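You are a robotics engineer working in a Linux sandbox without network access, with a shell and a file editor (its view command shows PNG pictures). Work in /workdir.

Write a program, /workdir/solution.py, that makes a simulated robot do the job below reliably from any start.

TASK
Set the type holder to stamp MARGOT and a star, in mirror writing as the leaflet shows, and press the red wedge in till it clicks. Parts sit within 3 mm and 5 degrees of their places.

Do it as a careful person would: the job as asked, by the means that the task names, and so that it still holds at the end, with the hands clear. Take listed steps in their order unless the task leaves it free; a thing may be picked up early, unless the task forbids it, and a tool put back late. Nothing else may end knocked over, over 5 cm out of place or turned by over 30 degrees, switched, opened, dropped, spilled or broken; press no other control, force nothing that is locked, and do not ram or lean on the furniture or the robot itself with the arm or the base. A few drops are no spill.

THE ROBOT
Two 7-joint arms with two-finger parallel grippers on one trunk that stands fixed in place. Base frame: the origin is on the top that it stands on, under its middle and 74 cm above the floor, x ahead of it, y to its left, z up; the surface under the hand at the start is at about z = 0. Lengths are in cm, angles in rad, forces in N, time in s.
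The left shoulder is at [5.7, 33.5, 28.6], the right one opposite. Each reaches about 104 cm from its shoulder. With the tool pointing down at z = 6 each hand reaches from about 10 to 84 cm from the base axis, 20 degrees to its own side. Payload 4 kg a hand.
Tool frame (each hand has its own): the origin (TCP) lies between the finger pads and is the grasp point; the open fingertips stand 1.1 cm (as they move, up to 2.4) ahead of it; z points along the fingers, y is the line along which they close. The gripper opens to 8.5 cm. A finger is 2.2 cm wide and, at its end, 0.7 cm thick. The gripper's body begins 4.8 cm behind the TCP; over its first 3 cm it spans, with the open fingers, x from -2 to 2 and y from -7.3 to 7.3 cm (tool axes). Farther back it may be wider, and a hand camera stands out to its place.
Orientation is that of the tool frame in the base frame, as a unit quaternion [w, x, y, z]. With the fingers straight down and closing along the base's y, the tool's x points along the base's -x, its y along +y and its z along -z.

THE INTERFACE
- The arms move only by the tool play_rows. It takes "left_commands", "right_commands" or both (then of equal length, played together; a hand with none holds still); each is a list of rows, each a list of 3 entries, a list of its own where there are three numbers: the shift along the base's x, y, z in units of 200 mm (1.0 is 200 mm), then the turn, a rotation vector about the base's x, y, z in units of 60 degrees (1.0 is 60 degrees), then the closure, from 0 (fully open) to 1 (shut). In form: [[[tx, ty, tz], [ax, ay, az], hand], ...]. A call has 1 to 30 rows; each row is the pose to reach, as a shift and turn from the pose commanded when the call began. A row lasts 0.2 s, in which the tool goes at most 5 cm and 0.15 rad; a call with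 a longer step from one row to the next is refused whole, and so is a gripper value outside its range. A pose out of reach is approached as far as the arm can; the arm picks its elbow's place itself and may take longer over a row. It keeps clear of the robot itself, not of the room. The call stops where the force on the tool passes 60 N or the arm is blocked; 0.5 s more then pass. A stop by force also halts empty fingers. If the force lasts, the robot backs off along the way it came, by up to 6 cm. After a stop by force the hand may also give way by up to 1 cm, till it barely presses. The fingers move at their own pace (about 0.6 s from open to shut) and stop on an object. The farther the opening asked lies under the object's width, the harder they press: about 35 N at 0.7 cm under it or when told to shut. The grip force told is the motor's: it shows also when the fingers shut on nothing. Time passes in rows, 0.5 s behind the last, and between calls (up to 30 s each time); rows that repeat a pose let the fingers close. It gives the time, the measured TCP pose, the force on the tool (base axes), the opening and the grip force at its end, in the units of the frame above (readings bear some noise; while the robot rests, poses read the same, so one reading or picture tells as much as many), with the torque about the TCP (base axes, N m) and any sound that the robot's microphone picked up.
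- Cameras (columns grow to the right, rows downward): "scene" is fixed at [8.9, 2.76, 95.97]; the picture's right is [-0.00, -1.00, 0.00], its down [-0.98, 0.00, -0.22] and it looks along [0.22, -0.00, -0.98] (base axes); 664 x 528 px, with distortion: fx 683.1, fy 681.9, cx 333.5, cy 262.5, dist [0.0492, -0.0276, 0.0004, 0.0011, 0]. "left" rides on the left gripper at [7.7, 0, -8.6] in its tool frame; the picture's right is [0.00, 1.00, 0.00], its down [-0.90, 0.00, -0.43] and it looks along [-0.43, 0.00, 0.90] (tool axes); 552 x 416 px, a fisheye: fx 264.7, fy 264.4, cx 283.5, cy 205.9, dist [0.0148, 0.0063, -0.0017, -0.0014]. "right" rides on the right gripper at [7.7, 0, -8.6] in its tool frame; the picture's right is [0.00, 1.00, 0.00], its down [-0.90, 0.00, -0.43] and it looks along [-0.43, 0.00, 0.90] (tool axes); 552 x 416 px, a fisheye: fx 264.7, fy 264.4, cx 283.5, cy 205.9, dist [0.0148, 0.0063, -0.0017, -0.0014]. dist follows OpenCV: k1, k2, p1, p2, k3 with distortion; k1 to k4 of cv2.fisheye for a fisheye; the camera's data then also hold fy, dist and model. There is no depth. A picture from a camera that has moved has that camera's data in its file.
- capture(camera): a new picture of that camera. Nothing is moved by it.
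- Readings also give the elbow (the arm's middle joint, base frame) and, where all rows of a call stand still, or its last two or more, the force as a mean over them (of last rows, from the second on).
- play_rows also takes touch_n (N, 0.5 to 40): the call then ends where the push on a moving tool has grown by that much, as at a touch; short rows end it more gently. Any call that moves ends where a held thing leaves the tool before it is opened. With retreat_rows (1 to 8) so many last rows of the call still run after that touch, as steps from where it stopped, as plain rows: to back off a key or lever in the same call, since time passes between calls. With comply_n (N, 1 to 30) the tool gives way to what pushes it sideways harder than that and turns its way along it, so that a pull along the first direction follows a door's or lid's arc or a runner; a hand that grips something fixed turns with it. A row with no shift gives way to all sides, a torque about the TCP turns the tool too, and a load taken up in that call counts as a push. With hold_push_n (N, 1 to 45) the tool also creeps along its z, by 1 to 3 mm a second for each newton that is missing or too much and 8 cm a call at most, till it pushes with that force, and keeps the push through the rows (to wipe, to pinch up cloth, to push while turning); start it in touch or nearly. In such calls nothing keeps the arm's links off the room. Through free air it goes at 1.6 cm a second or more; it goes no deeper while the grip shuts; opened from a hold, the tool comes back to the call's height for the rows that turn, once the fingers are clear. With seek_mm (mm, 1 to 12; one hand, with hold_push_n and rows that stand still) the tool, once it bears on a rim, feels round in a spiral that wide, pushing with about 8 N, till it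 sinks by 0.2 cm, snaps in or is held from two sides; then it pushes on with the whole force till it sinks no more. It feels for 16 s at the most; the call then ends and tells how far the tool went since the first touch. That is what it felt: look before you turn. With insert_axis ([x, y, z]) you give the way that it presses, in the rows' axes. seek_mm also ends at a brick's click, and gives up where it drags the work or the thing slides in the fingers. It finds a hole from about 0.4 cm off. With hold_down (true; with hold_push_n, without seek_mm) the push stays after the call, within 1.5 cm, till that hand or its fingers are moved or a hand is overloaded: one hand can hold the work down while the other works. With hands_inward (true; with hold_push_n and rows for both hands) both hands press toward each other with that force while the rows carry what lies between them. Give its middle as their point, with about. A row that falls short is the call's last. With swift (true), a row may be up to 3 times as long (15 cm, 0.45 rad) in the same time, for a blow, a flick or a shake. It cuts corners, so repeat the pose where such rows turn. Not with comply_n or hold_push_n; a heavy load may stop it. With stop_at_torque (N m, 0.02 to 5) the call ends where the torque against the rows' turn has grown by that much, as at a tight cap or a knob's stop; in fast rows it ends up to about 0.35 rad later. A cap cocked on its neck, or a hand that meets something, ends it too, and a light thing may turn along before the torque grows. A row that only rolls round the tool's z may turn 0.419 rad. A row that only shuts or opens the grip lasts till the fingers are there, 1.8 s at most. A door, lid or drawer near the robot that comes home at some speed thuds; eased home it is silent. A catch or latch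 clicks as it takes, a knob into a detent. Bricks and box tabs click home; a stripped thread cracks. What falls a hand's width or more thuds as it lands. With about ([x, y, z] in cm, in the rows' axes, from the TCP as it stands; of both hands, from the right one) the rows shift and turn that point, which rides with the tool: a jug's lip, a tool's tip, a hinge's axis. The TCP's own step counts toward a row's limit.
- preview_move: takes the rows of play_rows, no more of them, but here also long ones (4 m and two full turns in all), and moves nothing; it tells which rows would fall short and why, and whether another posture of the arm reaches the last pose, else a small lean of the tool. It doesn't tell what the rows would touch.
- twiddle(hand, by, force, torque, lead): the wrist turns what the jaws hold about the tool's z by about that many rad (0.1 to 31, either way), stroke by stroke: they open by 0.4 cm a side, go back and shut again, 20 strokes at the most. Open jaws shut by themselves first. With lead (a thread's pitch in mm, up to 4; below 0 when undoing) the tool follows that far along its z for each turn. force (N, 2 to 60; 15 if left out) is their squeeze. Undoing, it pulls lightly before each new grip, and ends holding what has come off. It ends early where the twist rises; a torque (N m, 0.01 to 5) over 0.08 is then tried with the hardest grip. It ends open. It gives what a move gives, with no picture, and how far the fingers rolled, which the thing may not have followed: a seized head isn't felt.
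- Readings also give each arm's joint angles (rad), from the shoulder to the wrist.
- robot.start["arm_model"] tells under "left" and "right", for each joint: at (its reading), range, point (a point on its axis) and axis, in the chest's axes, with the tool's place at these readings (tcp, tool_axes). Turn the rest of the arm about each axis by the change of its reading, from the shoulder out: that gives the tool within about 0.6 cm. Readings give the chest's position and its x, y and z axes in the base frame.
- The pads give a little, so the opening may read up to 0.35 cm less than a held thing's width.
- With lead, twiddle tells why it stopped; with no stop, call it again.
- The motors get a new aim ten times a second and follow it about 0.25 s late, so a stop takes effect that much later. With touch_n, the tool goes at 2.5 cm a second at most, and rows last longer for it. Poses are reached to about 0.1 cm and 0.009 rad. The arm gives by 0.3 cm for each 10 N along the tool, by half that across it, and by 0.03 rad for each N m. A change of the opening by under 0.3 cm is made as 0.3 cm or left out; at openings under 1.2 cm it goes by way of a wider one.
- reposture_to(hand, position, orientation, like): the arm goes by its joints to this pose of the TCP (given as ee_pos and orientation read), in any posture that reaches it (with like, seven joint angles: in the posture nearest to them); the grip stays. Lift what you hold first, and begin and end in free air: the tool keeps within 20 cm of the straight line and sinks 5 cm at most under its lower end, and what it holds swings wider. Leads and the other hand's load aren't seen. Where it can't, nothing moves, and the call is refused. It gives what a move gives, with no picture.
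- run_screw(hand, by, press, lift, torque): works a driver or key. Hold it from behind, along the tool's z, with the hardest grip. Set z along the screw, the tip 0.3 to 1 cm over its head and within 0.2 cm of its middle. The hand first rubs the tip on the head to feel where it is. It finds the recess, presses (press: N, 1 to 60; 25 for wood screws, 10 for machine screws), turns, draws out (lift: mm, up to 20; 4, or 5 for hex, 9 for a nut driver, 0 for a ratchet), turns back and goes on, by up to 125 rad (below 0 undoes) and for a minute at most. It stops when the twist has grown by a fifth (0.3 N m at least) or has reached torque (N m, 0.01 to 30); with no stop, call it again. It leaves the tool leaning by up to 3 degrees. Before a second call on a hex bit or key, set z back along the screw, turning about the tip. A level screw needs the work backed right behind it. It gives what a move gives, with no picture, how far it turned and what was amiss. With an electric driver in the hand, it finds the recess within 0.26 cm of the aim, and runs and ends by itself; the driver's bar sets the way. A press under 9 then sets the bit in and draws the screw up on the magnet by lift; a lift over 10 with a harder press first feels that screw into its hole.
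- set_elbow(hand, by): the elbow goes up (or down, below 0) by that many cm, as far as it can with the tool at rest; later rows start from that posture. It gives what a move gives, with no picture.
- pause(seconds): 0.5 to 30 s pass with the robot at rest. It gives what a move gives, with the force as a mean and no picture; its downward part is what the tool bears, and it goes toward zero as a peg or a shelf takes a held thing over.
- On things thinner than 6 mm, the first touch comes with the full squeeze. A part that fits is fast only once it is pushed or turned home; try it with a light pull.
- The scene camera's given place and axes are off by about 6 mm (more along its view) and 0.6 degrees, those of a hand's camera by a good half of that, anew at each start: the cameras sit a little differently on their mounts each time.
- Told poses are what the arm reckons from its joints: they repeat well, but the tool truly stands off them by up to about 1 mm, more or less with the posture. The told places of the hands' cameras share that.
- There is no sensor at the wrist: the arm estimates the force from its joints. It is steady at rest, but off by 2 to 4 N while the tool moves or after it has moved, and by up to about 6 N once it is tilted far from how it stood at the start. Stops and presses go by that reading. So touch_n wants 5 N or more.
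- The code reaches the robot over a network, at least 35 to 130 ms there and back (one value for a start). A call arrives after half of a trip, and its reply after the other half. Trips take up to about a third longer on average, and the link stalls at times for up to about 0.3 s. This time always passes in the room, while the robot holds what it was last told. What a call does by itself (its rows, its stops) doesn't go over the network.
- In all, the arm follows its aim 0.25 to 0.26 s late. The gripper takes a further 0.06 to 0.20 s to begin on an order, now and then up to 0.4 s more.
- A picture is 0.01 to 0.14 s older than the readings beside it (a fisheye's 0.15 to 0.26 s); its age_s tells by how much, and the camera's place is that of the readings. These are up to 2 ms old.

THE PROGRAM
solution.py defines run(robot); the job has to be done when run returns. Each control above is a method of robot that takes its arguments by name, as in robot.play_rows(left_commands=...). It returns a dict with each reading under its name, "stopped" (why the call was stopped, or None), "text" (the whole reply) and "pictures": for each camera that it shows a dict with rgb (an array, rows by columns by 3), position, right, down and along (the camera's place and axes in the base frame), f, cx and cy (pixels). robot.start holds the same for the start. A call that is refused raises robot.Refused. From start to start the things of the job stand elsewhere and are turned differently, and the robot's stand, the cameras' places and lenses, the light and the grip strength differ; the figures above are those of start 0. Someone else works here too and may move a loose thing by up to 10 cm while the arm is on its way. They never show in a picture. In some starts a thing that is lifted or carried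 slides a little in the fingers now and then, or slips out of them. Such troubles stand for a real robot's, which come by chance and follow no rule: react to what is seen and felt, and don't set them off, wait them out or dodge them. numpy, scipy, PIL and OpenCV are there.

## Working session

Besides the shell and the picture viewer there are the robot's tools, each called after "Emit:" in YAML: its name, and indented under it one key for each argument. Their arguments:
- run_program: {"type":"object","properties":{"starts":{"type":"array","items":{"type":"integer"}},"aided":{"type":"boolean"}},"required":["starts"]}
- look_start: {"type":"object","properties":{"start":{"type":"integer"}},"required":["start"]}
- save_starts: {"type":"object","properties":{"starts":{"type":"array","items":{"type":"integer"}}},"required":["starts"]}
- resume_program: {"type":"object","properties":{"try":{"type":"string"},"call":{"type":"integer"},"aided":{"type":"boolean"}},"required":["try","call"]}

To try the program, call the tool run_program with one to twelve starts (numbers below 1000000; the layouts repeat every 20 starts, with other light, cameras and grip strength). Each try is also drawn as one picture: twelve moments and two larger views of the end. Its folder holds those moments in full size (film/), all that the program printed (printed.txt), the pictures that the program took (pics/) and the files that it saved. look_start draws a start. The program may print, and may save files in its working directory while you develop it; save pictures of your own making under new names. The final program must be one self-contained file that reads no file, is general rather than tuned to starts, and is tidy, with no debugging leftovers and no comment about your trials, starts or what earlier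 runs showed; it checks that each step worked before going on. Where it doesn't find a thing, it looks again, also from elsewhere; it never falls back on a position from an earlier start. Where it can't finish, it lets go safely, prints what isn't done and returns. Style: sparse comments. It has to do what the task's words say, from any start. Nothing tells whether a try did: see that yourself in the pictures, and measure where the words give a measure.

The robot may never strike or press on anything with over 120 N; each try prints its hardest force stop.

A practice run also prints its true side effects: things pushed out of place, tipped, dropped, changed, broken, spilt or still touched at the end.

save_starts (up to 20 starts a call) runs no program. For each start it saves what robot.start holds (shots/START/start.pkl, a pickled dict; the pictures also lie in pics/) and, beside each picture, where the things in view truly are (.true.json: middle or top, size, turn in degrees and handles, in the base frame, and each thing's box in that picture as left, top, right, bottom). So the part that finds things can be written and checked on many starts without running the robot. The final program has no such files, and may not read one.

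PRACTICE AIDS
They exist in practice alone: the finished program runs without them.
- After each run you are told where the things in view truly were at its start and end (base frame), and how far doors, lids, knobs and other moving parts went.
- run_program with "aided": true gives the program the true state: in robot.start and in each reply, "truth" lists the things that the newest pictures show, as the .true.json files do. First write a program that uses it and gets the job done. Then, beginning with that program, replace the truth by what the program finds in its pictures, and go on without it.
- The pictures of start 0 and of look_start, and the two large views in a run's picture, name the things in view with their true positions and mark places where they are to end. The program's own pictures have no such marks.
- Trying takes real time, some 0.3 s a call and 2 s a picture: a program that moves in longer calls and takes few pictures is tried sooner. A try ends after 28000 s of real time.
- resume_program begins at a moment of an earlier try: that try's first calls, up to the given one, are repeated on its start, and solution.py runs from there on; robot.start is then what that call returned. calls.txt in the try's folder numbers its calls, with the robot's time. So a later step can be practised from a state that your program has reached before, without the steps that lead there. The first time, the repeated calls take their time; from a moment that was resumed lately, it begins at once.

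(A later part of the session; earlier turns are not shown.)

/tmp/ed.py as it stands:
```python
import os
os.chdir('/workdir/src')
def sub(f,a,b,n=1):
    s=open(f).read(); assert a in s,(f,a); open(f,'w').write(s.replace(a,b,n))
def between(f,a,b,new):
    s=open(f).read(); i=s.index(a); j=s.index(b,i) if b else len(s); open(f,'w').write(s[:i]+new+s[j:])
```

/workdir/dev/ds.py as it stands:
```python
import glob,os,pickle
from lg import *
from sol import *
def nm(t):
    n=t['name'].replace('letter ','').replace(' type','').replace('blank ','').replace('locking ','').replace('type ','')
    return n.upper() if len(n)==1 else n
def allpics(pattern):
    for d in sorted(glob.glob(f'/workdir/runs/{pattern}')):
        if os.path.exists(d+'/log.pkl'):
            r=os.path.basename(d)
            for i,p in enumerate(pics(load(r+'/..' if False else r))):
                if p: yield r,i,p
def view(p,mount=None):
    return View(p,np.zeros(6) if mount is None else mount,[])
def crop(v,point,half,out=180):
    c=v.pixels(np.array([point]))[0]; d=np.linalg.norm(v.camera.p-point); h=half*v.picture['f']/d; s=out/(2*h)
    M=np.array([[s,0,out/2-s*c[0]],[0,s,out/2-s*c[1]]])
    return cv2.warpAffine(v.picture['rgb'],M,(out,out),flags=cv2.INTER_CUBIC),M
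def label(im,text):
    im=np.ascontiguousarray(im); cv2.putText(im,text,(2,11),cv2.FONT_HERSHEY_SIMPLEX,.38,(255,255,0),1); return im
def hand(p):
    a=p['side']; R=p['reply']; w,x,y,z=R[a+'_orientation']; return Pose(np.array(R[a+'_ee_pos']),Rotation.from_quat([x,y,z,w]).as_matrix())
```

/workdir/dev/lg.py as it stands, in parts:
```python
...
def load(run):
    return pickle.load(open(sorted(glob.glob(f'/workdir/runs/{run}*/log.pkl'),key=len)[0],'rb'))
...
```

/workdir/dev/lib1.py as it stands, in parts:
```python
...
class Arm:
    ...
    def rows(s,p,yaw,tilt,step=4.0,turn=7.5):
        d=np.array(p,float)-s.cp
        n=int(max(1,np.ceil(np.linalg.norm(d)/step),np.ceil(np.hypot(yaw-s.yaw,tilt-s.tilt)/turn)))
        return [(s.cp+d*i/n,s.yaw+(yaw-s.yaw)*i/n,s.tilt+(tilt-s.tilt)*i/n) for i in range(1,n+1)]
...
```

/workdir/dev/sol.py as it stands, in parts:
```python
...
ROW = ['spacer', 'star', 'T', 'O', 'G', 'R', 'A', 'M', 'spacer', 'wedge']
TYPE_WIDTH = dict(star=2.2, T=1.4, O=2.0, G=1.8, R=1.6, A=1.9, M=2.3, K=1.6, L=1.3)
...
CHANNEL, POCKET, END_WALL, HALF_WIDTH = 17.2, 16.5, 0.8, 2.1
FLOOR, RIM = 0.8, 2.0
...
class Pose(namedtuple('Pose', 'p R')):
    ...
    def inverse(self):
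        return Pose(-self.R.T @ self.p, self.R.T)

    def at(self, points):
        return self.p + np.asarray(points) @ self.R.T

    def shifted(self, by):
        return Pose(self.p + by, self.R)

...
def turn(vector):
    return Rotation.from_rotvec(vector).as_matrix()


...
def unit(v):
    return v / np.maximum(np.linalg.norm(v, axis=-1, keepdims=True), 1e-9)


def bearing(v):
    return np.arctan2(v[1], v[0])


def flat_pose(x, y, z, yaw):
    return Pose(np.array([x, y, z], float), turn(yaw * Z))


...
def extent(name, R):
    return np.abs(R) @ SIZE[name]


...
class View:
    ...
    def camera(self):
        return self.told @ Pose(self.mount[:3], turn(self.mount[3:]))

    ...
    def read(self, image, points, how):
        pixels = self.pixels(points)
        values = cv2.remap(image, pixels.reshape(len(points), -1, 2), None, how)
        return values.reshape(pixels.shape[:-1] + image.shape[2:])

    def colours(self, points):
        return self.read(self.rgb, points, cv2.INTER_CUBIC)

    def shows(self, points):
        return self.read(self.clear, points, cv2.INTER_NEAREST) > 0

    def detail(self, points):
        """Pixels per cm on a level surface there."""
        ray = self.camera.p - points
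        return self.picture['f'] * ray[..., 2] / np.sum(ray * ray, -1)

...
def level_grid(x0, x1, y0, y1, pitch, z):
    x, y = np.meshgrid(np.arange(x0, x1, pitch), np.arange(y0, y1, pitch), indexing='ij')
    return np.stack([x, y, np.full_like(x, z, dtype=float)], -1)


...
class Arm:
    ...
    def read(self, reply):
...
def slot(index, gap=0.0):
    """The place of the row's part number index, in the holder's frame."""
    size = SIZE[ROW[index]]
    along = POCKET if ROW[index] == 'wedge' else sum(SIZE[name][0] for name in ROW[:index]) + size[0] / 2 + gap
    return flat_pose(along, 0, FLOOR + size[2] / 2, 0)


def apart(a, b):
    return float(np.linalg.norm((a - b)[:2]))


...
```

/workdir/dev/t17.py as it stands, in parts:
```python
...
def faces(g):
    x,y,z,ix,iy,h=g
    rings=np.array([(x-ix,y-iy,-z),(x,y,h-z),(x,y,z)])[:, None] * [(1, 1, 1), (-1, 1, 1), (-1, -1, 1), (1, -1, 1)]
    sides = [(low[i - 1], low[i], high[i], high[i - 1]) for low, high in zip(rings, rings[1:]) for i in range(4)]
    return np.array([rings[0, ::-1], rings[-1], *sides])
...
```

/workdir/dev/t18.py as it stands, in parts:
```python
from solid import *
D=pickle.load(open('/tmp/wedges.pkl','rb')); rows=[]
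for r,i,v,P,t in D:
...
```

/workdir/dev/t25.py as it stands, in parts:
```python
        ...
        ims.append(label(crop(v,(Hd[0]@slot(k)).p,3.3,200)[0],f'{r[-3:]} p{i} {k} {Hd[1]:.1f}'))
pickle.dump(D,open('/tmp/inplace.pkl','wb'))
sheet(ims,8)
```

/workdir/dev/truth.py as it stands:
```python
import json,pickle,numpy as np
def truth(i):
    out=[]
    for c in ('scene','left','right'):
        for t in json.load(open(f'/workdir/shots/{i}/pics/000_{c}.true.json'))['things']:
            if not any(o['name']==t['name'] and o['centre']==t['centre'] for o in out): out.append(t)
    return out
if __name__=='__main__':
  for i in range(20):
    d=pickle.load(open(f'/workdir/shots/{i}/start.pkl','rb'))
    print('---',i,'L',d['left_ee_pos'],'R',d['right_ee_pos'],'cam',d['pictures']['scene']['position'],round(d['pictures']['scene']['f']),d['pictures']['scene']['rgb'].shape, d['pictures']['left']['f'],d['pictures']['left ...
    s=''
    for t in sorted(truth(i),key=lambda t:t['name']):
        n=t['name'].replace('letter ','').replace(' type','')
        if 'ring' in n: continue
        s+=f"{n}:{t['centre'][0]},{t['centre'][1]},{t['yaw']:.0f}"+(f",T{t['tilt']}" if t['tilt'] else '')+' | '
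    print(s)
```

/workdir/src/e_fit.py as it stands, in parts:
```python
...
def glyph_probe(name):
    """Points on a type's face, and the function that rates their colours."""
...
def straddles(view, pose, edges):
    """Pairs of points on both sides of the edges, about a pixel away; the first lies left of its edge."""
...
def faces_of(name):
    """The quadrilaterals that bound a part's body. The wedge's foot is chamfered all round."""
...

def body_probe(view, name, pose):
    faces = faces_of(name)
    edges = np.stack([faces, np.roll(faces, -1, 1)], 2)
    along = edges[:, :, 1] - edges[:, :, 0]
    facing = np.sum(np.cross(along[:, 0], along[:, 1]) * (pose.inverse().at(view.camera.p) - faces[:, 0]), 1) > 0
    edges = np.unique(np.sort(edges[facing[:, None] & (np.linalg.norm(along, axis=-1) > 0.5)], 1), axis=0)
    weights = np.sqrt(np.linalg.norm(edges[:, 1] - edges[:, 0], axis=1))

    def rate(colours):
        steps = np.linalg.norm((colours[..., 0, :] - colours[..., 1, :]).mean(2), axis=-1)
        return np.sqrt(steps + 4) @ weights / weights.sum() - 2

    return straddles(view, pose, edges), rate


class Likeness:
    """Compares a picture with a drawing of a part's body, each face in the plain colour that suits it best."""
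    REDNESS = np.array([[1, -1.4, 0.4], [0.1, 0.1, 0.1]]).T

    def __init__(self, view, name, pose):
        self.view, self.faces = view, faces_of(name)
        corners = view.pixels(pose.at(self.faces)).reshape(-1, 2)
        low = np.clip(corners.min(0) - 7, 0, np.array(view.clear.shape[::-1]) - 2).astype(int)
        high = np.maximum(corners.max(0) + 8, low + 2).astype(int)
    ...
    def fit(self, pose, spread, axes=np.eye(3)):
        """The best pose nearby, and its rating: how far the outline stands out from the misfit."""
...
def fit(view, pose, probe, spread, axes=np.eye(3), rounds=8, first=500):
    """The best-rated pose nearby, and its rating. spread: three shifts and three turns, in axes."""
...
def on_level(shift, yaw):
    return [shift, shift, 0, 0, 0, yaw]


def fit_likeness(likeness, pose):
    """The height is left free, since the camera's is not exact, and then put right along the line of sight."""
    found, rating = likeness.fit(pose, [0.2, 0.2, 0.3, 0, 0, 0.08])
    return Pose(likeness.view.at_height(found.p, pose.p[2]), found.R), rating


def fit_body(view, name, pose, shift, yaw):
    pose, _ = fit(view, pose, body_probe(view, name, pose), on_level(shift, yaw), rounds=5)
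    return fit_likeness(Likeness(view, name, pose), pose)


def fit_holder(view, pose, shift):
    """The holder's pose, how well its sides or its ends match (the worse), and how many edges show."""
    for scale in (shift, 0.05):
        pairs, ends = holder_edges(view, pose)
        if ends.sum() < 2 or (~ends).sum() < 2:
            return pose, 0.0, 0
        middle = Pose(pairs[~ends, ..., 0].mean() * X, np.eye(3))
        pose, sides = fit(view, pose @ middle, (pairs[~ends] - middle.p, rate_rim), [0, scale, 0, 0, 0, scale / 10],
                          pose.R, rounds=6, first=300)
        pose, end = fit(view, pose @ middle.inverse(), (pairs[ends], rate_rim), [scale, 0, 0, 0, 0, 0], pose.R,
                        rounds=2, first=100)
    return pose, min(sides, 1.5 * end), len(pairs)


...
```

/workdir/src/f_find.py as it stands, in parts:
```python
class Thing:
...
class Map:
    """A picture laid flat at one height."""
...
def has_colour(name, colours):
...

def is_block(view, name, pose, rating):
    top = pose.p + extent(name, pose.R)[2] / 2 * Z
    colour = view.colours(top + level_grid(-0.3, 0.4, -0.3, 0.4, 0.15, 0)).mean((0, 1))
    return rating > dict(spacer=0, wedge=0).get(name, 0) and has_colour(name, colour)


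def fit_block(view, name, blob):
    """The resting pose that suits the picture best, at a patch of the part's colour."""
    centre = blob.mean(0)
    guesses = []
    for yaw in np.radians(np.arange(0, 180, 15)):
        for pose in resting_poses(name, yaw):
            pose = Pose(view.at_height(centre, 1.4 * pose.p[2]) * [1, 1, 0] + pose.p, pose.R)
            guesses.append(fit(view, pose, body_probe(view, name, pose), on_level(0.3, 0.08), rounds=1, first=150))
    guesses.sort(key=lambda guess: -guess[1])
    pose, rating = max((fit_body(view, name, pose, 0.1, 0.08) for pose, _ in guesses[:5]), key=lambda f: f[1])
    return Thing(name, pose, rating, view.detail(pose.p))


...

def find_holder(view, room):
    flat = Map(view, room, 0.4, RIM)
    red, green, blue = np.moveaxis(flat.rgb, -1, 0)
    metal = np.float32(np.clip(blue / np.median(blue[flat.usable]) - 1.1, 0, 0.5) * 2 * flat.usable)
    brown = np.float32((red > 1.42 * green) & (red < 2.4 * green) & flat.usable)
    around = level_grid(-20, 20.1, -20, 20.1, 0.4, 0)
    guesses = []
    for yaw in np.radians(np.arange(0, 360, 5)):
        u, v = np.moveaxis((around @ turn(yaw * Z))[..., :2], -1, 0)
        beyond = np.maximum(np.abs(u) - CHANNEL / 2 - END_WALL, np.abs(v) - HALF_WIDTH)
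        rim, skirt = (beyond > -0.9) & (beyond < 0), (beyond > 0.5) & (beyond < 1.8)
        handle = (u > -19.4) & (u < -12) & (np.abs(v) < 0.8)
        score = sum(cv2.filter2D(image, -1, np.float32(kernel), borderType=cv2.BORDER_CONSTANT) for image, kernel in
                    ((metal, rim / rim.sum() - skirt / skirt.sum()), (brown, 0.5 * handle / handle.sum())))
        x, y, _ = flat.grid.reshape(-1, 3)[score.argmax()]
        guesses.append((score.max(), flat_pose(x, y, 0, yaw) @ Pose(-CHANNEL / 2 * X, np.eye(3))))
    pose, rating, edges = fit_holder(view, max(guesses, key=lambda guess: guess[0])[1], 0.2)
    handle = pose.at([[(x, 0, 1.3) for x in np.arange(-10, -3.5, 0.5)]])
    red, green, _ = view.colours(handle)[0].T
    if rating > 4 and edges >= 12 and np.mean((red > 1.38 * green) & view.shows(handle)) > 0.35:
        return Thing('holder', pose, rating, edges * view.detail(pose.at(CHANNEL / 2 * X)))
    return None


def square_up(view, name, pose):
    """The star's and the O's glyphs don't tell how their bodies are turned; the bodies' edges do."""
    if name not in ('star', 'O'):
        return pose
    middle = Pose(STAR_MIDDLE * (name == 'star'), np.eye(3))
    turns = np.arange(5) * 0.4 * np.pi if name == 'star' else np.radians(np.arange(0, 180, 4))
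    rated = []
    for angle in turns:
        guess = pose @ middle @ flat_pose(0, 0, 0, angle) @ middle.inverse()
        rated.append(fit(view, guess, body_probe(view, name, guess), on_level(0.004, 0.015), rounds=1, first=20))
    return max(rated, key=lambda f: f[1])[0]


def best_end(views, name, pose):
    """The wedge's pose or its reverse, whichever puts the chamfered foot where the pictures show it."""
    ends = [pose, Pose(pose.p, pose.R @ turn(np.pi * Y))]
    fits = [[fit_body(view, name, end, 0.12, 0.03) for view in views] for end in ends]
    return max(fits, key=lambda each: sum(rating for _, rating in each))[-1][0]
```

View /workdir/dev/a.png

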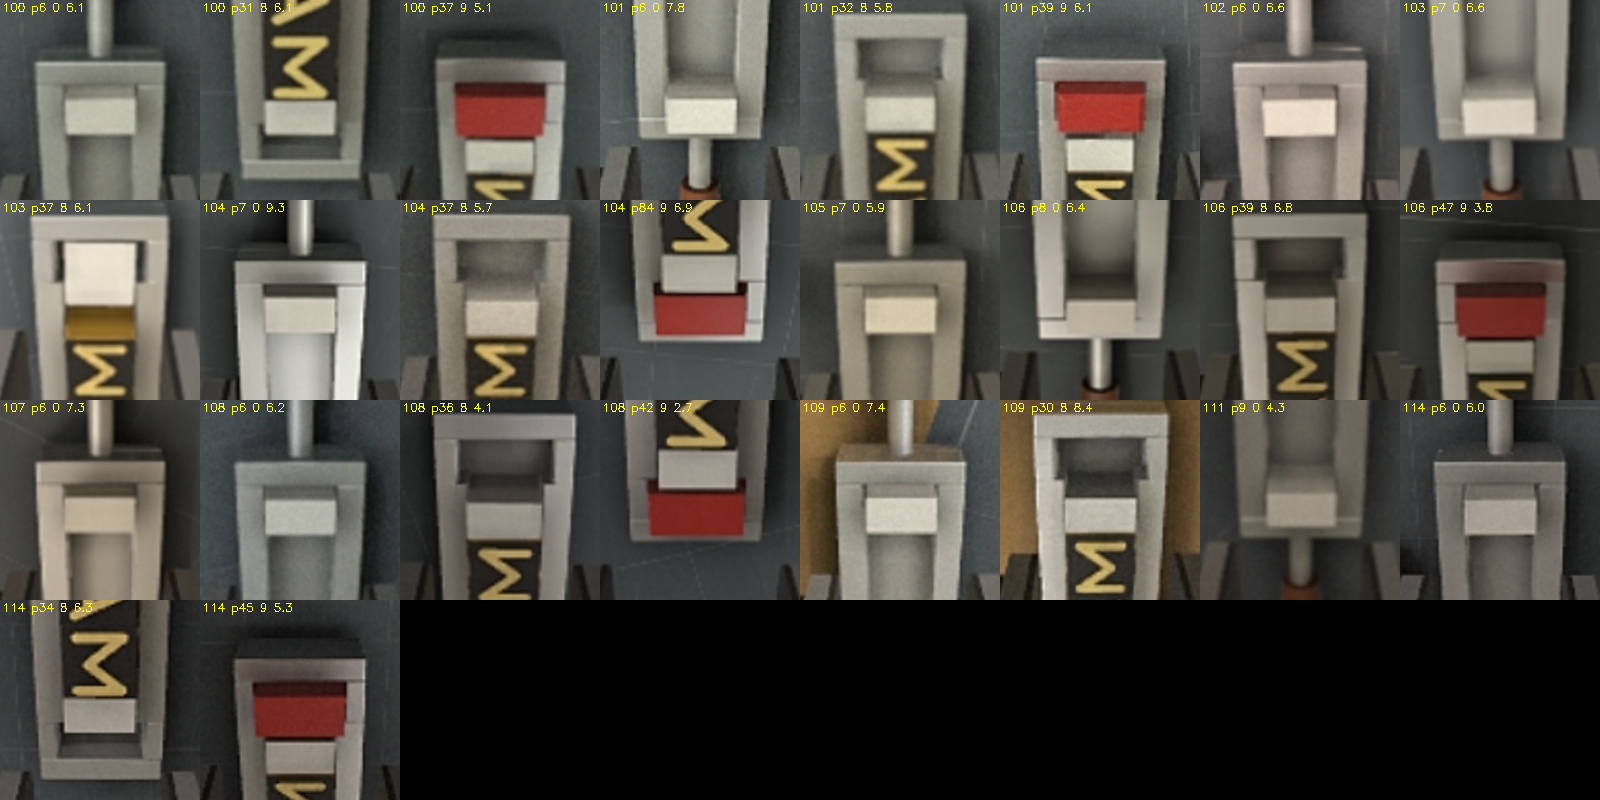

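```bash
cd /workdir/dev; cat t23.py; cat t24.py; sed -n 1,400p mock.py | head -250
```

```text
from ds import *
import sys,time
cv2.setNumThreads(1)
out=[]; t0=time.time(); npic=0
for d in sorted(glob.glob('/workdir/runs/014*/log.pkl'))[int(sys.argv[1])::2]:
    r=d.split('/')[-2]; L=load(r); C={a:Chain(L[0][2],a) for a in ('left','right')}
    room=Room(); st=L[0][2]
    def V(p,rep): return View(p,np.zeros(6),np.vstack([C[a].body(np.array(rep[a+'_joint angles']),rep[a+'_opening']) for a in C]+[MAST[:-1]]))
    S={c:dict(p,rgb=cv2.imdecode(p['rgb'],1),reply=st) for c,p in st['pictures'].items()}
    for p in S.values(): room.add(V(p,st))
    room.settle()
    for i,p in [(-1,S['left']),(-2,S['right'])]+list(enumerate(pics(L)))[1:]:
        if i>0 and p['reply'][p['side']+'_finger_force']>10: continue
        if i>0 and p['position'][2]<20 and i%3: continue
        v=V(p,p['reply']); T=[t for t in p['reply']['truth']]; npic+=1
        H=[t for t in T if nm(t)=='holder']
        def onh(c):
            if not H: return False
            x,y,_=(flat_pose(*H[0]['centre'][:2],0,np.radians(H[0]['yaw']))@Pose(-3.35*X,np.eye(3))).inverse().at(c); return -4<x<18.4 and abs(y)<2.4
        F=find_blocks(v,room,'T')
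        for f in F:
            if onh(v.at_height(f.pose.p,2.6)): continue
            t=min(T,key=lambda t:apart(np.array(t['centre']),f.pose.p)); ok=nm(t)==f.name and apart(np.array(t['centre']),f.pose.p)<1.5 and (f.name!='T' or t['tilt']>20)
            out.append((f.name,ok,f.rating,f.detail,r[-3:],i,nm(t),apart(np.array(t['centre']),f.pose.p),f.pose.p[2]-t['centre'][2],body_probe(v,f.name,f.pose)[1](v.colours(f.pose.at(body_probe(v,f.name,f.pose)[0])[None]))[0],crop(v,f.pose.p,3,100)[0]))
        for t in T:
            c=np.array(t['centre'])
            if (nm(t) in('spacer','wedge') or nm(t)=='T' and t['tilt']>20) and not onh(c) and v.detail(c)>4.5 and v.shows(c+2*np.array([[X,-X,Y,-Y]])).all() and room.in_sight(v.camera.p,c[None])[0] and not any(f.name==nm(t) and apart(f.pose.p,c)<1.5 for f in F):
                out.append((nm(t),None,0,v.detail(c),r[-3:],i,nm(t),0,0,crop(v,c,3,100)[0]))
pickle.dump(out,open(f'/tmp/blocks{sys.argv[1]}.pkl','wb')); print(npic,time.time()-t0)
from ds import *
O=sum((pickle.load(open(f'/tmp/blocks{i}.pkl','rb')) for i in (0,1)),[]); ims=[]
for n in ('spacer','wedge','T'):
    for lo,hi in ((0,6),(6,10),(10,99)):
        A=[o for o in O if o[0]==n and lo<o[3]<=hi]; g=[o[2] for o in A if o[1]]; b=[o[2] for o in A if o[1] is not None and not o[1]]
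        print(n,lo,hi,'true',len(g),np.percentile(g or [0],[0,5,25,50]).round(1),'wrong class',sum(abs(o[8])>.15 for o in A if o[1]),'false',len(b),np.round(sorted(b)[::-1][:6],1),'missed',sum(o[1] is None for o in A))
    A=[o for o in O if o[0]==n]
    for sel in (sorted((o for o in A if o[1]),key=lambda o:o[2]),sorted((o for o in A if o[1] is not None and not o[1]),key=lambda o:-o[2]),sorted((o for o in A if o[1] is None),key=lambda o:-o[3])):
        row=[label(o[-1],f'{o[4]}p{o[5]} {o[2]:.1f}') for o in sel[:15]]; ims+=row+[np.zeros((100,100,3),np.uint8)]*(15-len(row))
sheet(ims,15)
"""kinematic mock with a crude renderer"""
import sys,pickle,time,copy,os
os.environ['OMP_NUM_THREADS']='1'; os.environ['OPENBLAS_NUM_THREADS']='1'
import sol
from sol import *
from truth import truth
cv2.setNumThreads(1)
def nm(t):
    n=t['name'].replace('letter ','').replace(' type','').replace('blank ','').replace('locking ','').replace('type ','')
    return n.upper() if len(n)==1 else n
def box(size,c=(0,0,0)):
    N=np.vstack([np.eye(3),-np.eye(3)]); return N,np.tile(np.array(size)/2,2)+N@np.array(c,float)
class Refused(Exception): pass
class Mock:
    Refused=Refused
    def __init__(s,i,seed=0,slip=0.0,push=0.0,shuffle=False,save=None):
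        s.rng=np.random.default_rng(seed*100+i); s.slip,s.pushp,s.save=slip,push,save
        st=pickle.load(open(f'/workdir/shots/{i}/start.pkl','rb')); T=truth(i); s.st=st
        s.chain={a:Chain(st,a) for a in ('left','right')}; s.q={a:np.array(st[a+'_joint angles']) for a in s.chain}
        s.open={a:8.53 for a in s.chain}; s.held={a:None for a in s.chain}
        s.aim={a:s.pose(a) for a in s.chain}; s.clock=0; s.calls=0; s.pics=0; s.events=[]; s.snapped=False; s.heard=''
        s.mount={a:np.r_[s.rng.normal(0,.2,3),s.rng.normal(0,.0035,3)] for a in s.chain}
        s.parts=[]
        for t in T:
            n=nm(t); c=t['centre']; y=np.radians(t['yaw'])
            if n=='holder': s.holder=flat_pose(c[0],c[1],0,y)@Pose(-3.35*X,np.eye(3))
            elif 'leaflet' in n: s.leaf=flat_pose(c[0],c[1],0,y+np.pi/2)
            elif n=='wedge': s.parts.append([n,Pose(np.array([c[0],c[1],.7]),turn(y*Z)@turn(-np.pi/2*Y))])
            elif n in SIZE: s.parts.append([n,flat_pose(c[0],c[1],SIZE[n][2]/2,y)])
            if n=='L': s.off=np.array([c[0]-43,c[1]+15.5,0])
        if shuffle:
            for p in s.parts:
                if p[0] not in 'KL': s.shove(p,14)
        s.mast=MAST
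        s.rays={}
        for a in s.chain:
            c=st['pictures'][a]; h,w=c['rgb'].shape[:2]; u,v=np.meshgrid((np.arange(w)-c['cx'])/c['f'],(np.arange(h)-c['cy'])/c['fy'])
            r=np.hypot(u,v)+1e-9; t=r.copy(); k=c['dist']
            for _ in range(12): t=r/(1+t**2*(k[0]+t**2*(k[1]+t**2*(k[2]+t**2*k[3]))))
            s.rays[a]=np.float32(np.stack([np.sin(t)*u/r,np.sin(t)*v/r,np.cos(t)],-1))
        s.camt={a:s.pose(a).inverse()@Pose(st['pictures'][a]['position'],np.stack([st['pictures'][a][k] for k in ('right','down','along')],1)) for a in s.chain}
        s.start=s.reply(); s.start.update({k:st[k] for k in ('arm_model','chest position','chest axes')})
        s.start['pictures']={'scene':st['pictures']['scene'],**{a:s.render(a) for a in s.chain}}
    def shove(s,p,far):
        for _ in range(200):
            a=s.rng.uniform(0,6.28); n=p[1].p+s.rng.uniform(.3,1)*far*np.array([np.cos(a),np.sin(a),0]); h=s.holder.inverse().at(n)
            if min(apart(n,o[1].p) for o in s.parts if o is not p)>4.5 and not(-14<h[0]<21 and abs(h[1])<5) and 8<n[0]<46+s.off[0] and -36<n[1]-s.off[1]<36 and min(np.hypot(n[0]-5.7,abs(n[1])-33.5)-12,np.hypot(*n[:2])-10)>0:
                p[1]=Pose(n,turn(s.rng.uniform(-.5,.5)*Z)@p[1].R); return
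    def pose(s,a):
        p,R,_,_=s.chain[a].forward(s.q[a][None]); return Pose(p[0],R[0])
    def reply(s,stopped=None,text=''):
        r=dict(stopped=stopped,text=text,clock=s.clock,pictures={})
        for a in s.chain:
            P=s.pose(a); x,y,z,w=Rotation.from_matrix(P.R).as_quat()
            r.update({a+'_ee_pos':P.p.round(2).tolist(),a+'_orientation':[w,x,y,z],a+'_joint angles':s.q[a].round(3).tolist(),a+'_opening':s.open[a],a+'_ft_force':[0,0,getattr(s,'force',0)],a+'_finger_force':30*(s.held[a] is not None)})
        if s.heard: r['heard']=s.heard; s.heard=''
        return r
    def render(s,a):
        told=s.pose(a)@s.camt[a]; cam=told@Pose(s.mount[a][:3],turn(s.mount[a][3:]))
        D=(s.rays[a].reshape(-1,3)@cam.R.T.astype(np.float32)); depth=np.where(D[:,2]<-1e-3,-cam.p[2]/np.minimum(D[:,2],-1e-3),1e4)
        G=cam.p+D*depth[:,None]-s.off; rgb=np.tile(np.float32([120,118,110]),(len(D),1))
        rgb[(G[:,1]>-42.3)&(G[:,0]<74)&(G[:,0]+s.off[0]>-8)&(G[:,1]<90)]=(185,145,80)
        rgb[(G[:,0]>21)&(G[:,0]<50)&(((G[:,1]>-30)&(G[:,1]<32))|((G[:,1]>39)&(G[:,1]<70)))]=(85,95,90)
        def draw(P,poly,top,side,radius,name=None,centre=(0,0,0)):
            c=P.at(centre)-cam.p; dist=np.linalg.norm(c)
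            idx=np.flatnonzero(D@np.float32(c/dist)>np.sqrt(max(1-(radius/dist)**2,0))) if dist>radius else np.arange(len(D))
            N,d=poly; o=P.inverse().at(cam.p); L=D[idx]@P.R; den=L@N.T; t=(d-N@o)/np.where(np.abs(den)<1e-9,1e-9,den)
            tin=np.where(den<0,t,-1e9); k=tin.argmax(1); tin=tin.max(1); hit=(tin<np.where(den>=0,t,1e9).min(1))&(tin>0)&(tin<depth[idx])
            idx,k,tin,L=idx[hit],k[hit],tin[hit],L[hit]; W=N@P.R.T; up=np.clip(W[k,2],0,1)[:,None]
            col=np.array(side)*(1+.15*W[k,:1]+.1*W[k,1:2])*(1-up)+np.array(top)*up
            if name in TYPE_WIDTH:
                f=k==2; Q=o+L[f]*((1.25-o[2])/L[f,2])[:,None]; g=np.clip((ink(name,Q)-.5)*5+.5,0,1)[:,None]
                col[f]=(np.array([50,48,40])*(1-g)+np.array([240,215,130])*g)*(.5+.5*up[f])
            depth[idx]=tin; rgb[idx]=col
        draw(s.leaf,(np.array([[-.894,0,.447],Y,-Y,X,-Z,Z]),np.array([8.6,21,21,9.6,0,26.5])),(190,188,170),(190,188,170),40)
        for size,c,top in [((18.8,4.2,.8),(8.6,0,.4),(150,155,140))]+[((18.8,.95,2),(8.6,y,1),(195,200,185)) for y in (-1.625,1.625)]+[((.8,4.2,2),(x,0,1),(195,200,185)) for x in (-.4,17.6)]+[((2.5,.8,.8),(-2,0,1.1),(160,160,150))]:
            draw(s.holder,box(size,c),top,(105,110,105),np.linalg.norm(size)/2+.1,centre=c)
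        draw(s.holder,box((8,1.8,1.8),(-7.3,0,1)),(140,78,50),(100,52,34),4.5,centre=(-7.3,0,1))
        for n,P in s.parts:
            if n in TYPE_WIDTH: draw(P,box(SIZE[n]-[0,0,.13],(0,0,-.065)),(150,125,55),(72,62,26),2.2,n)
            elif n=='spacer': draw(P,box(SIZE[n]),(190,190,170),(95,92,80),2)
            else:
                N,d=box(SIZE[n]); draw(P,(np.vstack([N,[[.7071,0,-.7071],[-.7071,0,-.7071]]]),np.r_[d,1.6*.7071,1.6*.7071]),(200,75,70),(110,28,22),2.2)
        H=s.pose(a); o=s.open[a]/2; tip=fingertip(s.open[a])
        for g in (-1,1):
            c=(0,g*(o+.05),tip-1.9); draw(H,box((2.2,.1,3.8),c),(45,43,40),(40,38,35),2.4,centre=c)
            c=(0,g*(o+.365),tip-1.9); draw(H,box((2.2,.53,3.8),c),(75,72,65),(75,72,65),2.4,centre=c)
            c=(0,g*(o+.7),tip-1.9); draw(H,box((2.2,.14,3.8),c),(30,30,30),(30,30,30),2.4,centre=c)
            c=(0,g*(o+1.3),tip-4.8); draw(H,box((2.2,2,2.2),c),(35,33,30),(35,33,30),2.2,centre=c)
        c=(0,0,-7); draw(H,box((4,13,4),c),(35,33,30),(35,33,30),8,centre=c)
        im=cv2.GaussianBlur(rgb.reshape(s.rays[a].shape),(0,0),.7)+s.rng.normal(0,2.5,s.rays[a].shape)
        c=dict(s.st['pictures'][a]); c.update(rgb=np.uint8(np.clip(im,0,255)),position=told.p,right=told.R[:,0],down=told.R[:,1],along=told.R[:,2])
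        if s.save: cv2.imwrite(f'{s.save}/{s.pics:03d}.png',c['rgb'][:,:,::-1])
        s.pics+=1
        return c
    def capture(s,camera):
        s.calls+=1; s.clock+=.1; r=s.reply(); r['pictures']={camera:s.render(camera)}; return r
    def event(s,e):
        if not s.events or s.events[-1][1].split(':')[0]!=e.split(':')[0]: s.events.append((s.calls,e)); print(f'   [mock {s.calls}]',e)
    def ground(s,n,P):
        h=s.holder.inverse()@P; e=extent(n,h.R)/2
        if -.8-e[0]<h.p[0]<18+e[0] and abs(h.p[1])<2.1+e[1]:
            side=1.43 if n=='wedge' else 1.17
            if abs(h.p[1])+e[1]>side+.015 or h.p[0]-e[0]<-.15 or h.p[0]+e[0]>17.2+.2: return 2.0
            for m,Q in s.parts:
                g=s.holder.inverse().at(Q.p)
                if Q is not P and abs(g[1])<1 and abs(g[0]-h.p[0])<e[0]+SIZE[m][0]/2-.25: return g[2]+SIZE[m][2]/2
            return .8+.15*(n=='wedge' and not s.snapped)
        return 0
    def push_row(s,p,P):
        h=s.holder.inverse()@P; e=extent(p[0],h.R)/2; b=s.holder.inverse().at(p[1].p)
        if not(0<b[0]<17.2 and abs(b[1])<.3 and b[2]-e[2]<1.9): return
        row=sorted((o for o in s.parts if o is not p and abs(s.holder.inverse().at(o[1].p)[1])<.5 and 0<s.holder.inverse().at(o[1].p)[0]<b[0]),key=lambda o:-s.holder.inverse().at(o[1].p)[0])
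        face=h.p[0]-e[0]; u=s.holder.R[:,0]
        for o in row:
            g=s.holder.inverse()@o[1]; w=extent(o[0],g.R)[0]/2; over=max(g.p[0]+w-face,0); o[1]=o[1].shifted(-over*u); face=g.p[0]-over-w
        if face<0: s.holder=s.holder.shifted(face*u)
    def settle(s,p):
        n,P=p; k=np.abs(P.R[2]).argmax(); v=P.R[:,k]*np.sign(P.R[2,k]); R=turn(np.cross(v,Z))@P.R
        p[1]=Pose(P.p,R); p[1]=Pose(np.r_[P.p[:2],s.ground(n,p[1])+extent(n,R)[2]/2],R)
    def check(s,a):
        c,r=s.chain[a].balls(s.q[a][None],hand_balls(s.open[a])); c=c[0]; o='left' if a=='right' else 'right'
        if (c[:,1]-r).min()<-45.5+s.off[1]: s.event('HIT wall')
        L=s.leaf.inverse().at(c)
        g=np.maximum(np.maximum(-.894*L[:,0]+.447*L[:,2]-8.6,np.abs(L[:,1])-21),L[:,2]-26.5)-r
        if g.min()<0: s.event(f'HIT leaflet: {g.min():.1f} ball {g.argmin()}')
        B=np.vstack([s.chain[o].body(s.q[o],s.open[o]),s.mast]); g=np.linalg.norm(c[:,None]-B[:,:3],axis=-1)-r[:,None]-B[:,3]
        if g.min()<0: s.event(f'HIT robot: {g.min():.1f}')
        if (c[:,2]-r).min()<-.02: s.event('HIT table')
        for p in s.parts:
            if s.held[a] is None or s.held[a][0] is not p:
                g=box_gaps(p[1],SIZE[p[0]],c)-r
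                if g.min()<-.1: s.event(f'HIT {p[0]}: {g.min():.2f} ball {g.argmin()}')
    def carry(s,a):
        if s.held[a]: s.held[a][0][1]=s.pose(a)@s.held[a][1]
    def jaws(s,a,closure):
        want=8.55*(1-closure); H=s.pose(a)
        if s.held[a]:
            if want>s.open[a]+.1: s.settle(s.held[a][0]); s.held[a]=None; s.open[a]=want
            return
        for p in s.parts:
            L=H.inverse()@p[1]; e=extent(p[0],L.R)/2
            if abs(L.p[0])<1.1+e[0]-.2 and abs(L.p[1])<s.open[a]/2 and L.p[2]-e[2]<fingertip(2*e[1])-.2 and want<2*e[1]:
                k=np.abs(L.R[1]).argmax(); v=L.R[:,k]*np.sign(L.R[1,k]); R=turn(np.cross(v,Y))@L.R
                s.held[a]=[p,Pose(L.p*[1,0,1],R)]; s.open[a]=extent(p[0],R)[1]-.02; s.carry(a); s.fate=s.rng.integers(4,25) if s.rng.random()<s.slip else -1; return
        s.open[a]=want
    def drop(s,a):
        p=s.held[a][0]; s.held[a]=None; s.open[a]-=.8
        R=p[1].R
        if s.rng.random()<.5: R=Rotation.random(random_state=s.rng).as_matrix()
        p[1]=Pose(p[1].p+s.rng.normal(0,1.2,3)*[1,1,0],R); s.settle(p); s.settle(p); s.event(f'slip: {p[0]} at {p[1].p.round(1)} up {p[1].R[2].round(1)}')
    def play_rows(s,left_commands=None,right_commands=None,touch_n=None,**k):
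        a='left' if left_commands else 'right'; rows=left_commands or right_commands; s.calls+=1; s.clock+=.6; base=s.aim[a]; s.force=0
        if len(rows)>30: raise Refused('too many')
        poses=[Pose(base.p+20*np.array(r[0]),turn(np.array(r[1])*np.pi/3)@base.R) for r in rows]
        for u,v in zip([base]+poses,poses):
            if np.linalg.norm(u.p-v.p)>5.001 or np.linalg.norm(turn_between(u.R,v.R))>.1501: raise Refused('step too long')
        if len(rows)>6 and not s.held[a] and not touch_n and s.rng.random()<s.pushp:
            loose=[p for p in s.parts if p[1].p[2]<1.3 and p[0] not in 'KL']
            if loose: p=loose[s.rng.integers(len(loose))]; s.shove(p,10); s.event(f'moved: {p[0]} to {p[1].p.round(1)}')
        for P,r in zip(poses,rows):
            s.clock+=.2; s.aim[a]=P
            if s.held[a]:
                p,L=s.held[a]; s.fate-=1
                if s.fate==0 and p[1].p[2]>4.5: s.drop(a); s.aim[a]=s.pose(a); return s.reply('the held thing left the tool')
                s.push_row(p,P@L); p[1]=P@L; pen=s.ground(*p)-(p[1].p[2]-extent(p[0],p[1].R)[2]/2)
                if pen>0:
                    if p[0]=='wedge' and pen>1.0 and not s.snapped and s.ground(*p)<1: s.snapped=True; s.heard='snap'; pen-=.15
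                    P=P.shifted(pen*Z); s.force=20*pen
            q,e=s.chain[a].toward(s.q[a][None],P,4)
            if e[0]>1e-3 or np.any(q[0]<s.chain[a].low) or np.any(q[0]>s.chain[a].high):
                s.event('SHORT'); s.carry(a); s.aim[a]=s.pose(a); return s.reply(None,'out of reach')
            s.q[a]=q[0]; s.carry(a); s.jaws(a,r[2]); s.check(a)
            if touch_n and s.force>touch_n*.3: s.aim[a]=s.pose(a); return s.reply('the force on the tool changed by as much as was asked')
        return s.reply()
    def reposture_to(s,hand,position,orientation,like):
        a=hand; s.calls+=1; Q=np.linspace(s.q[a],like,40); s.clock+=1+np.abs(Q[-1]-Q[0]).max()/.34; s.reposes=getattr(s,'reposes',0)+1
        for q in Q: s.q[a]=q; s.carry(a); s.check(a)
        s.aim[a]=s.pose(a); return s.reply()
    def verdict(s):
        used=[]; bad=[]
        for i,n in enumerate(ROW):
            want=s.holder@slot(i); p=min((p for p in s.parts if p[0]==n),key=lambda p:apart(p[1].p,want.p)); L=want.inverse()@p[1]
            if np.linalg.norm(L.p)>.3 or L.R[2,2]<.99 or (abs(L.R[0,0]) if n in REVERSIBLE else L.R[0,0])<.995: bad.append((n,L.p.round(2),L.R.diagonal().round(2)))
        return bad,s.snapped
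if __name__=='__main__':
    import argparse,traceback
    ap=argparse.ArgumentParser(); ap.add_argument('starts',type=int,nargs='+'); ap.add_argument('--seed',type=int,default=0); ap.add_argument('--slip',type=float,default=0); ap.add_argument('--push',type=float,default=0); ap.add_argument('--shuffle',action='store_true'); ap.add_argument('--save'); ap.add_argument('-v',action='store_true')
    A=ap.parse_args()
    if A.save: os.makedirs(A.save,exist_ok=True)
    if A.v:
        def trace(cls,name):
            f=getattr(cls,name)
            def g(self,*a,**k):
                t=time.time(); print(f'  > {name}',*[x.side if isinstance(x,Arm) else x.name if isinstance(x,Thing) else x for x in a if isinstance(x,(Arm,Thing,int,str,bool))],f'call {m.calls} pic {m.pics}')
                return f(self,*a,**k)
            setattr(cls,name,g)
        for n in 'look_from calibrate inspect study park choose grab put_down insert lower_into free_hand'.split():
            if hasattr(Job,n): trace(Job,n)
    for i in A.starts:
        t=time.time(); m=Mock(i,A.seed,A.slip,A.push,A.shuffle,A.save); sol.RNG.bit_generator.state=np.random.default_rng(0).bit_generator.state
        print('=== start',i)
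        try: run(m)
        except Exception: traceback.print_exc()
        bad,sn=m.verdict()
        print('RESULT',i,'OK' if not bad and sn else f'FAIL {bad[:2]} {sn}',f'clock {m.clock:.0f} calls {m.calls} pics {m.pics} reposes {getattr(m,"reposes",0)} cpu {time.time()-t:.0f}','hits',sum('HIT' in e[1] for e in m.events),flush=True)
```

```bash
cd /workdir/dev && cat > /tmp/e1.py <<'EOF'
exec(open('/tmp/ed.py').read())
between('e_fit.py','def body_probe(','class Likeness','''def edge_probe(view, faces, pose):
    """Points beside the edges of those faces that show, and the function that rates the steps in colour."""
    edges = np.stack([faces, np.roll(faces, -1, 1)], 2)
    along = edges[:, :, 1] - edges[:, :, 0]
    facing = np.sum(np.cross(along[:, 0], along[:, 1]) * (pose.inverse().at(view.camera.p) - faces[:, 0]), 1) > 0
    edges = np.unique(np.sort(edges[facing[:, None] & (np.linalg.norm(along, axis=-1) > 0.5)], 1), axis=0)
    weights = np.sqrt(np.linalg.norm(edges[:, 1] - edges[:, 0], axis=1))

    def rate(colours):
        steps = np.linalg.norm((colours[..., 0, :] - colours[..., 1, :]).mean(2), axis=-1)
        return np.sqrt(steps + 4) @ weights / weights.sum() - 2

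    return straddles(view, pose, edges), rate


def body_probe(view, name, pose):
    return edge_probe(view, faces_of(name), pose)


''')
between('e_fit.py','def fit_body(','def fit_holder','''def fit_body(view, name, pose, shift, yaw):
    pose, _ = fit(view, pose, body_probe(view, name, pose), on_level(shift, yaw), rounds=5)
    pose, rating = fit_likeness(Likeness(view, name, pose), pose)
    points, rate = body_probe(view, name, pose)
    return pose, rating + float(rate(view.colours(pose.at(points)[None]))[0]) / 2


''')
between('f_find.py','def is_block(','def fit_block','''def top_has_colour(view, name, pose):
    top = pose.p + extent(name, pose.R)[2] / 2 * Z
    return has_colour(name, view.colours(top + level_grid(-0.3, 0.4, -0.3, 0.4, 0.15, 0)).mean((0, 1)))


def is_block(view, name, pose, rating):
    return rating > (4.8 if name in TYPE_WIDTH else 5.6) and top_has_colour(view, name, pose)


''')
between('f_find.py','def find_holder(','def square_up','''def shows_handle(view, pose):
    strips = pose.at([[(x, y, 1.3) for x in np.arange(-10, -3.5, 0.5)] for y in (0, 2.2, -2.2)])
    red, green, _ = np.moveaxis(view.colours(strips), -1, 0)
    redness = red / np.maximum(green, 1)
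    return np.mean((redness[0] > np.maximum(1.38, 1.15 * redness[1:].mean(0))) & view.shows(strips)[0]) > 0.35


def find_holder(view, room, heading=None):
    """The handle tells which way the holder points, unless its heading is roughly known."""
    flat = Map(view, room, 0.4, RIM)
    red, green, blue = np.moveaxis(flat.rgb, -1, 0)
    metal = np.float32(np.clip(blue / np.median(blue[flat.usable]) - 1.1, 0, 0.5) * 2 * flat.usable)
    brown = np.float32((red > 1.42 * green) & (red < 2.4 * green) & flat.usable)
    around = level_grid(-20, 20.1, -20, 20.1, 0.4, 0)
    guesses = []
    for yaw in np.radians(np.arange(0, 360, 5)) if heading is None else heading + np.radians(np.arange(-60, 61, 5)):
        u, v = np.moveaxis((around @ turn(yaw * Z))[..., :2], -1, 0)
        beyond = np.maximum(np.abs(u) - CHANNEL / 2 - END_WALL, np.abs(v) - HALF_WIDTH)
        rim, skirt = (beyond > -0.9) & (beyond < 0), (beyond > 0.5) & (beyond < 1.8)
        handle = (u > -19.4) & (u < -12) & (np.abs(v) < 0.8)
        score = sum(cv2.filter2D(image, -1, np.float32(kernel), borderType=cv2.BORDER_CONSTANT) for image, kernel in
                    ((metal, rim / rim.sum() - skirt / skirt.sum()), (brown, 0.5 * handle / handle.sum())))
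        x, y, _ = flat.grid.reshape(-1, 3)[score.argmax()]
        guesses.append((score.max(), flat_pose(x, y, 0, yaw) @ Pose(-CHANNEL / 2 * X, np.eye(3))))
    pose, rating, edges = fit_holder(view, max(guesses, key=lambda guess: guess[0])[1], 0.2)
    if rating > 4 and (edges >= 12 and shows_handle(view, pose) or edges >= 22 and heading is not None):
        return Thing('holder', pose, rating, edges * view.detail(pose.at(CHANNEL / 2 * X)))
    return None


''')
between('f_find.py','def best_end(',None,'''def best_end(view, pose, margin):
    """The wedge's pose, or its reverse if that puts the chamfered foot where the picture shows it."""
    likeness = Likeness(view, 'wedge', pose)
    pose, rating = fit_likeness(likeness, pose)
    reverse, rival = fit_likeness(likeness, Pose(pose.p, pose.R @ turn(np.pi * Y)))
    return reverse if rival > rating + margin else pose


def level_axes(pose):
    return [sign * axis for axis in pose.R.T[np.abs(pose.R[2]) < 0.5] for sign in (1, -1)]


def rested(name, pose, R):
    return Pose(pose.p * [1, 1, 0] + extent(name, R)[2] / 2 * Z, R)


def read_side(view, name, pose):
    """A tumbled type's pose, if its face is one of the sides that the picture shows."""
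    found = []
    for way, roll in product(level_axes(pose), np.arange(4) * np.pi / 2):
        if unit(view.camera.p - pose.p) @ way > 0.25:
            guess = rested(name, pose, turn(bearing(way) * Z) @ turn(np.pi / 2 * Y) @ turn(roll * Z))
            guess, body = fit_body(view, name, guess, 0.15, 0.04)
            _, rating = fit(view, guess, glyph_probe(name), on_level(0.08, 0.03), rounds=4)
            if rating > 0.7:
                found.append((rating + 0.05 * body, guess))
    return max(found, key=lambda each: each[0])[1] if found else None


def stands_at(view, name, place):
    """Whether the part's top shows at its place in the holder."""
    probe = glyph_probe(name) if name in TYPE_WIDTH else edge_probe(view, faces_of(name)[1:2], place)
    pose, rating = fit(view, place, probe, [0.2, 0.04, 0, 0, 0, 0.02], place.R)
    if name in TYPE_WIDTH:
        return rating > 0.78 and apart(pose.p, place.p) < 0.5
    return rating > 2 and apart(pose.p, place.p) < 0.5 and top_has_colour(view, name, pose)
''')
EOF
python3 /tmp/e1.py && python3 build.py && cat > t26.py <<'EOF'
from ds import *
import re
D=pickle.load(open('/tmp/wedges.pkl','rb')); rows=[]
for r,i,v,P,t in D:
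    L=Likeness(v,'wedge',P); a=fit_likeness(L,P); b=fit_likeness(L,Pose(a[0].p,a[0].R@turn(np.pi*Y)))
    Q=Pose(P.p,P.R@turn(np.pi*Y)); L=Likeness(v,'wedge',Q); c=fit_likeness(L,Q); d=fit_likeness(L,Pose(c[0].p,c[0].R@turn(np.pi*Y)))
    rows.append((a[1]-b[1],d[1]-c[1],r[-3:],i,t['tilt'],unit(P.inverse().at(v.camera.p)).round(1)))
rows.sort(key=lambda r:r[0])
for x in rows[:14]: print(f'{x[0]:.2f} {x[1]:.2f}',*x[2:])
print(np.round([x[0] for x in rows[14:]],1))
for r,i,k,v,H in pickle.load(open('/tmp/inplace.pkl','rb')):
    n=ROW[k]; out=[]
    for place in (H@slot(k),H@slot(k).shifted(3*X*(k==0)-0*X)):
        pr=edge_probe(v,faces_of(n)[1:2],place); pose,rt=fit(v,place,pr,[.2,.04,0,0,0,.02],place.R)
        out.append(f'{rt:.1f} {place.inverse().at(pose.p)[0]:.2f} {int(top_has_colour(v,n,pose))}')
    print(r,i,k,out[0],'| empty',out[1] if k==0 else '',end=' ;; ')
EOF
python3 t26.py
```

```text
-0.24 -0.25 114 38 90 [0.6 0.  0.8]
-0.15 -0.16 109 40 90 [ 0.6 -0.   0.8]
-0.13 -0.15 103 47 90 [0.6 0.  0.8]
-0.11 -0.14 108 38 90 [ 0.6 -0.   0.8]
-0.09 -0.09 109 34 90 [ 0.6 -0.   0.8]
-0.06 -0.06 104 72 90 [ 0.6 -0.   0.8]
-0.01 -0.04 106 43 90 [0.6 0.  0.8]
0.21 0.16 114 37 90 [ 0.7 -0.7  0. ]
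0.23 0.19 114 35 90 [ 0.7 -0.7  0. ]
0.31 0.26 100 33 90 [0.6 0.  0.8]
0.36 0.26 103 48 90 [ 0.7 -0.7  0.1]
0.39 0.27 104 70 90 [ 0.8  0.6 -0. ]
0.40 0.40 104 73 0 [ 0.  -0.7  0.7]
0.41 0.37 101 34 90 [ 0.6  0.  -0.8]
[0.5 0.5 0.5 0.5 0.5 0.5 0.5 0.5 0.5 0.5 0.6 0.6 0.6 0.6 0.6 0.6 0.6 0.6
 0.6 0.6 0.7 0.7 0.7 0.7 0.7 0.7 0.8 0.8 0.8 0.8 0.8 0.8 0.8 0.8 0.9 0.9
 0.9 1.  1.  1.  1.1 1.1 1.1 1.1 1.1 1.2 1.2 1.2 1.2 1.2 1.3]
100 6 0 8.0 0.09 1 | empty 2.7 -0.06 1 ;; 100 31 8 9.5 0.14 1 | empty  ;; 100 37 9 6.8 -0.15 1 | empty  ;; 101 6 0 9.3 -0.03 1 | empty 3.5 -0.48 1 ;; 101 32 8 8.5 0.02 1 | empty  ;; 101 39 9 6.1 -0.10 1 | empty  ;; 102 6 0 9.2 0.10 1 | empty 3.0 0.11 1 ;; 103 7 0 7.8 -0.06 1 | empty 3.4 -0.56 1 ;; 103 37 8 8.0 -0.20 0 | empty  ;; 104 7 0 7.1 0.04 1 | empty 3.6 0.43 1 ;; 104 37 8 8.3 -0.10 1 | empty  ;; 104 84 9 8.4 -0.09 1 | empty  ;; 105 7 0 9.0 0.05 1 | empty 2.6 -0.45 1 ;; 106 8 0 6.1 -0.14 1 | empty 4.2 -0.57 1 ;; 106 39 8 7.8 0.01 1 | empty  ;; 106 47 9 6.1 -0.19 1 | empty  ;; 107 6 0 7.3 0.04 1 | empty 2.9 -0.10 1 ;; 108 6 0 8.6 0.09 1 | empty 2.7 0.19 1 ;; 108 36 8 7.1 -0.21 1 | empty  ;; 108 42 9 5.1 -0.24 1 | empty  ;; 109 6 0 9.1 0.04 1 | empty 3.5 -0.61 1 ;; 109 30 8 10.0 -0.00 1 | empty  ;; 111 9 0 6.4 0.26 1 | empty 2.0 0.34 1 ;; 114 6 0 8.4 0.10 1 | empty 2.6 -0.43 1 ;; 114 34 8 9.8 0.06 1 | empty  ;; 114 45 9 6.1 -0.03 1 | empty  ;; 
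```

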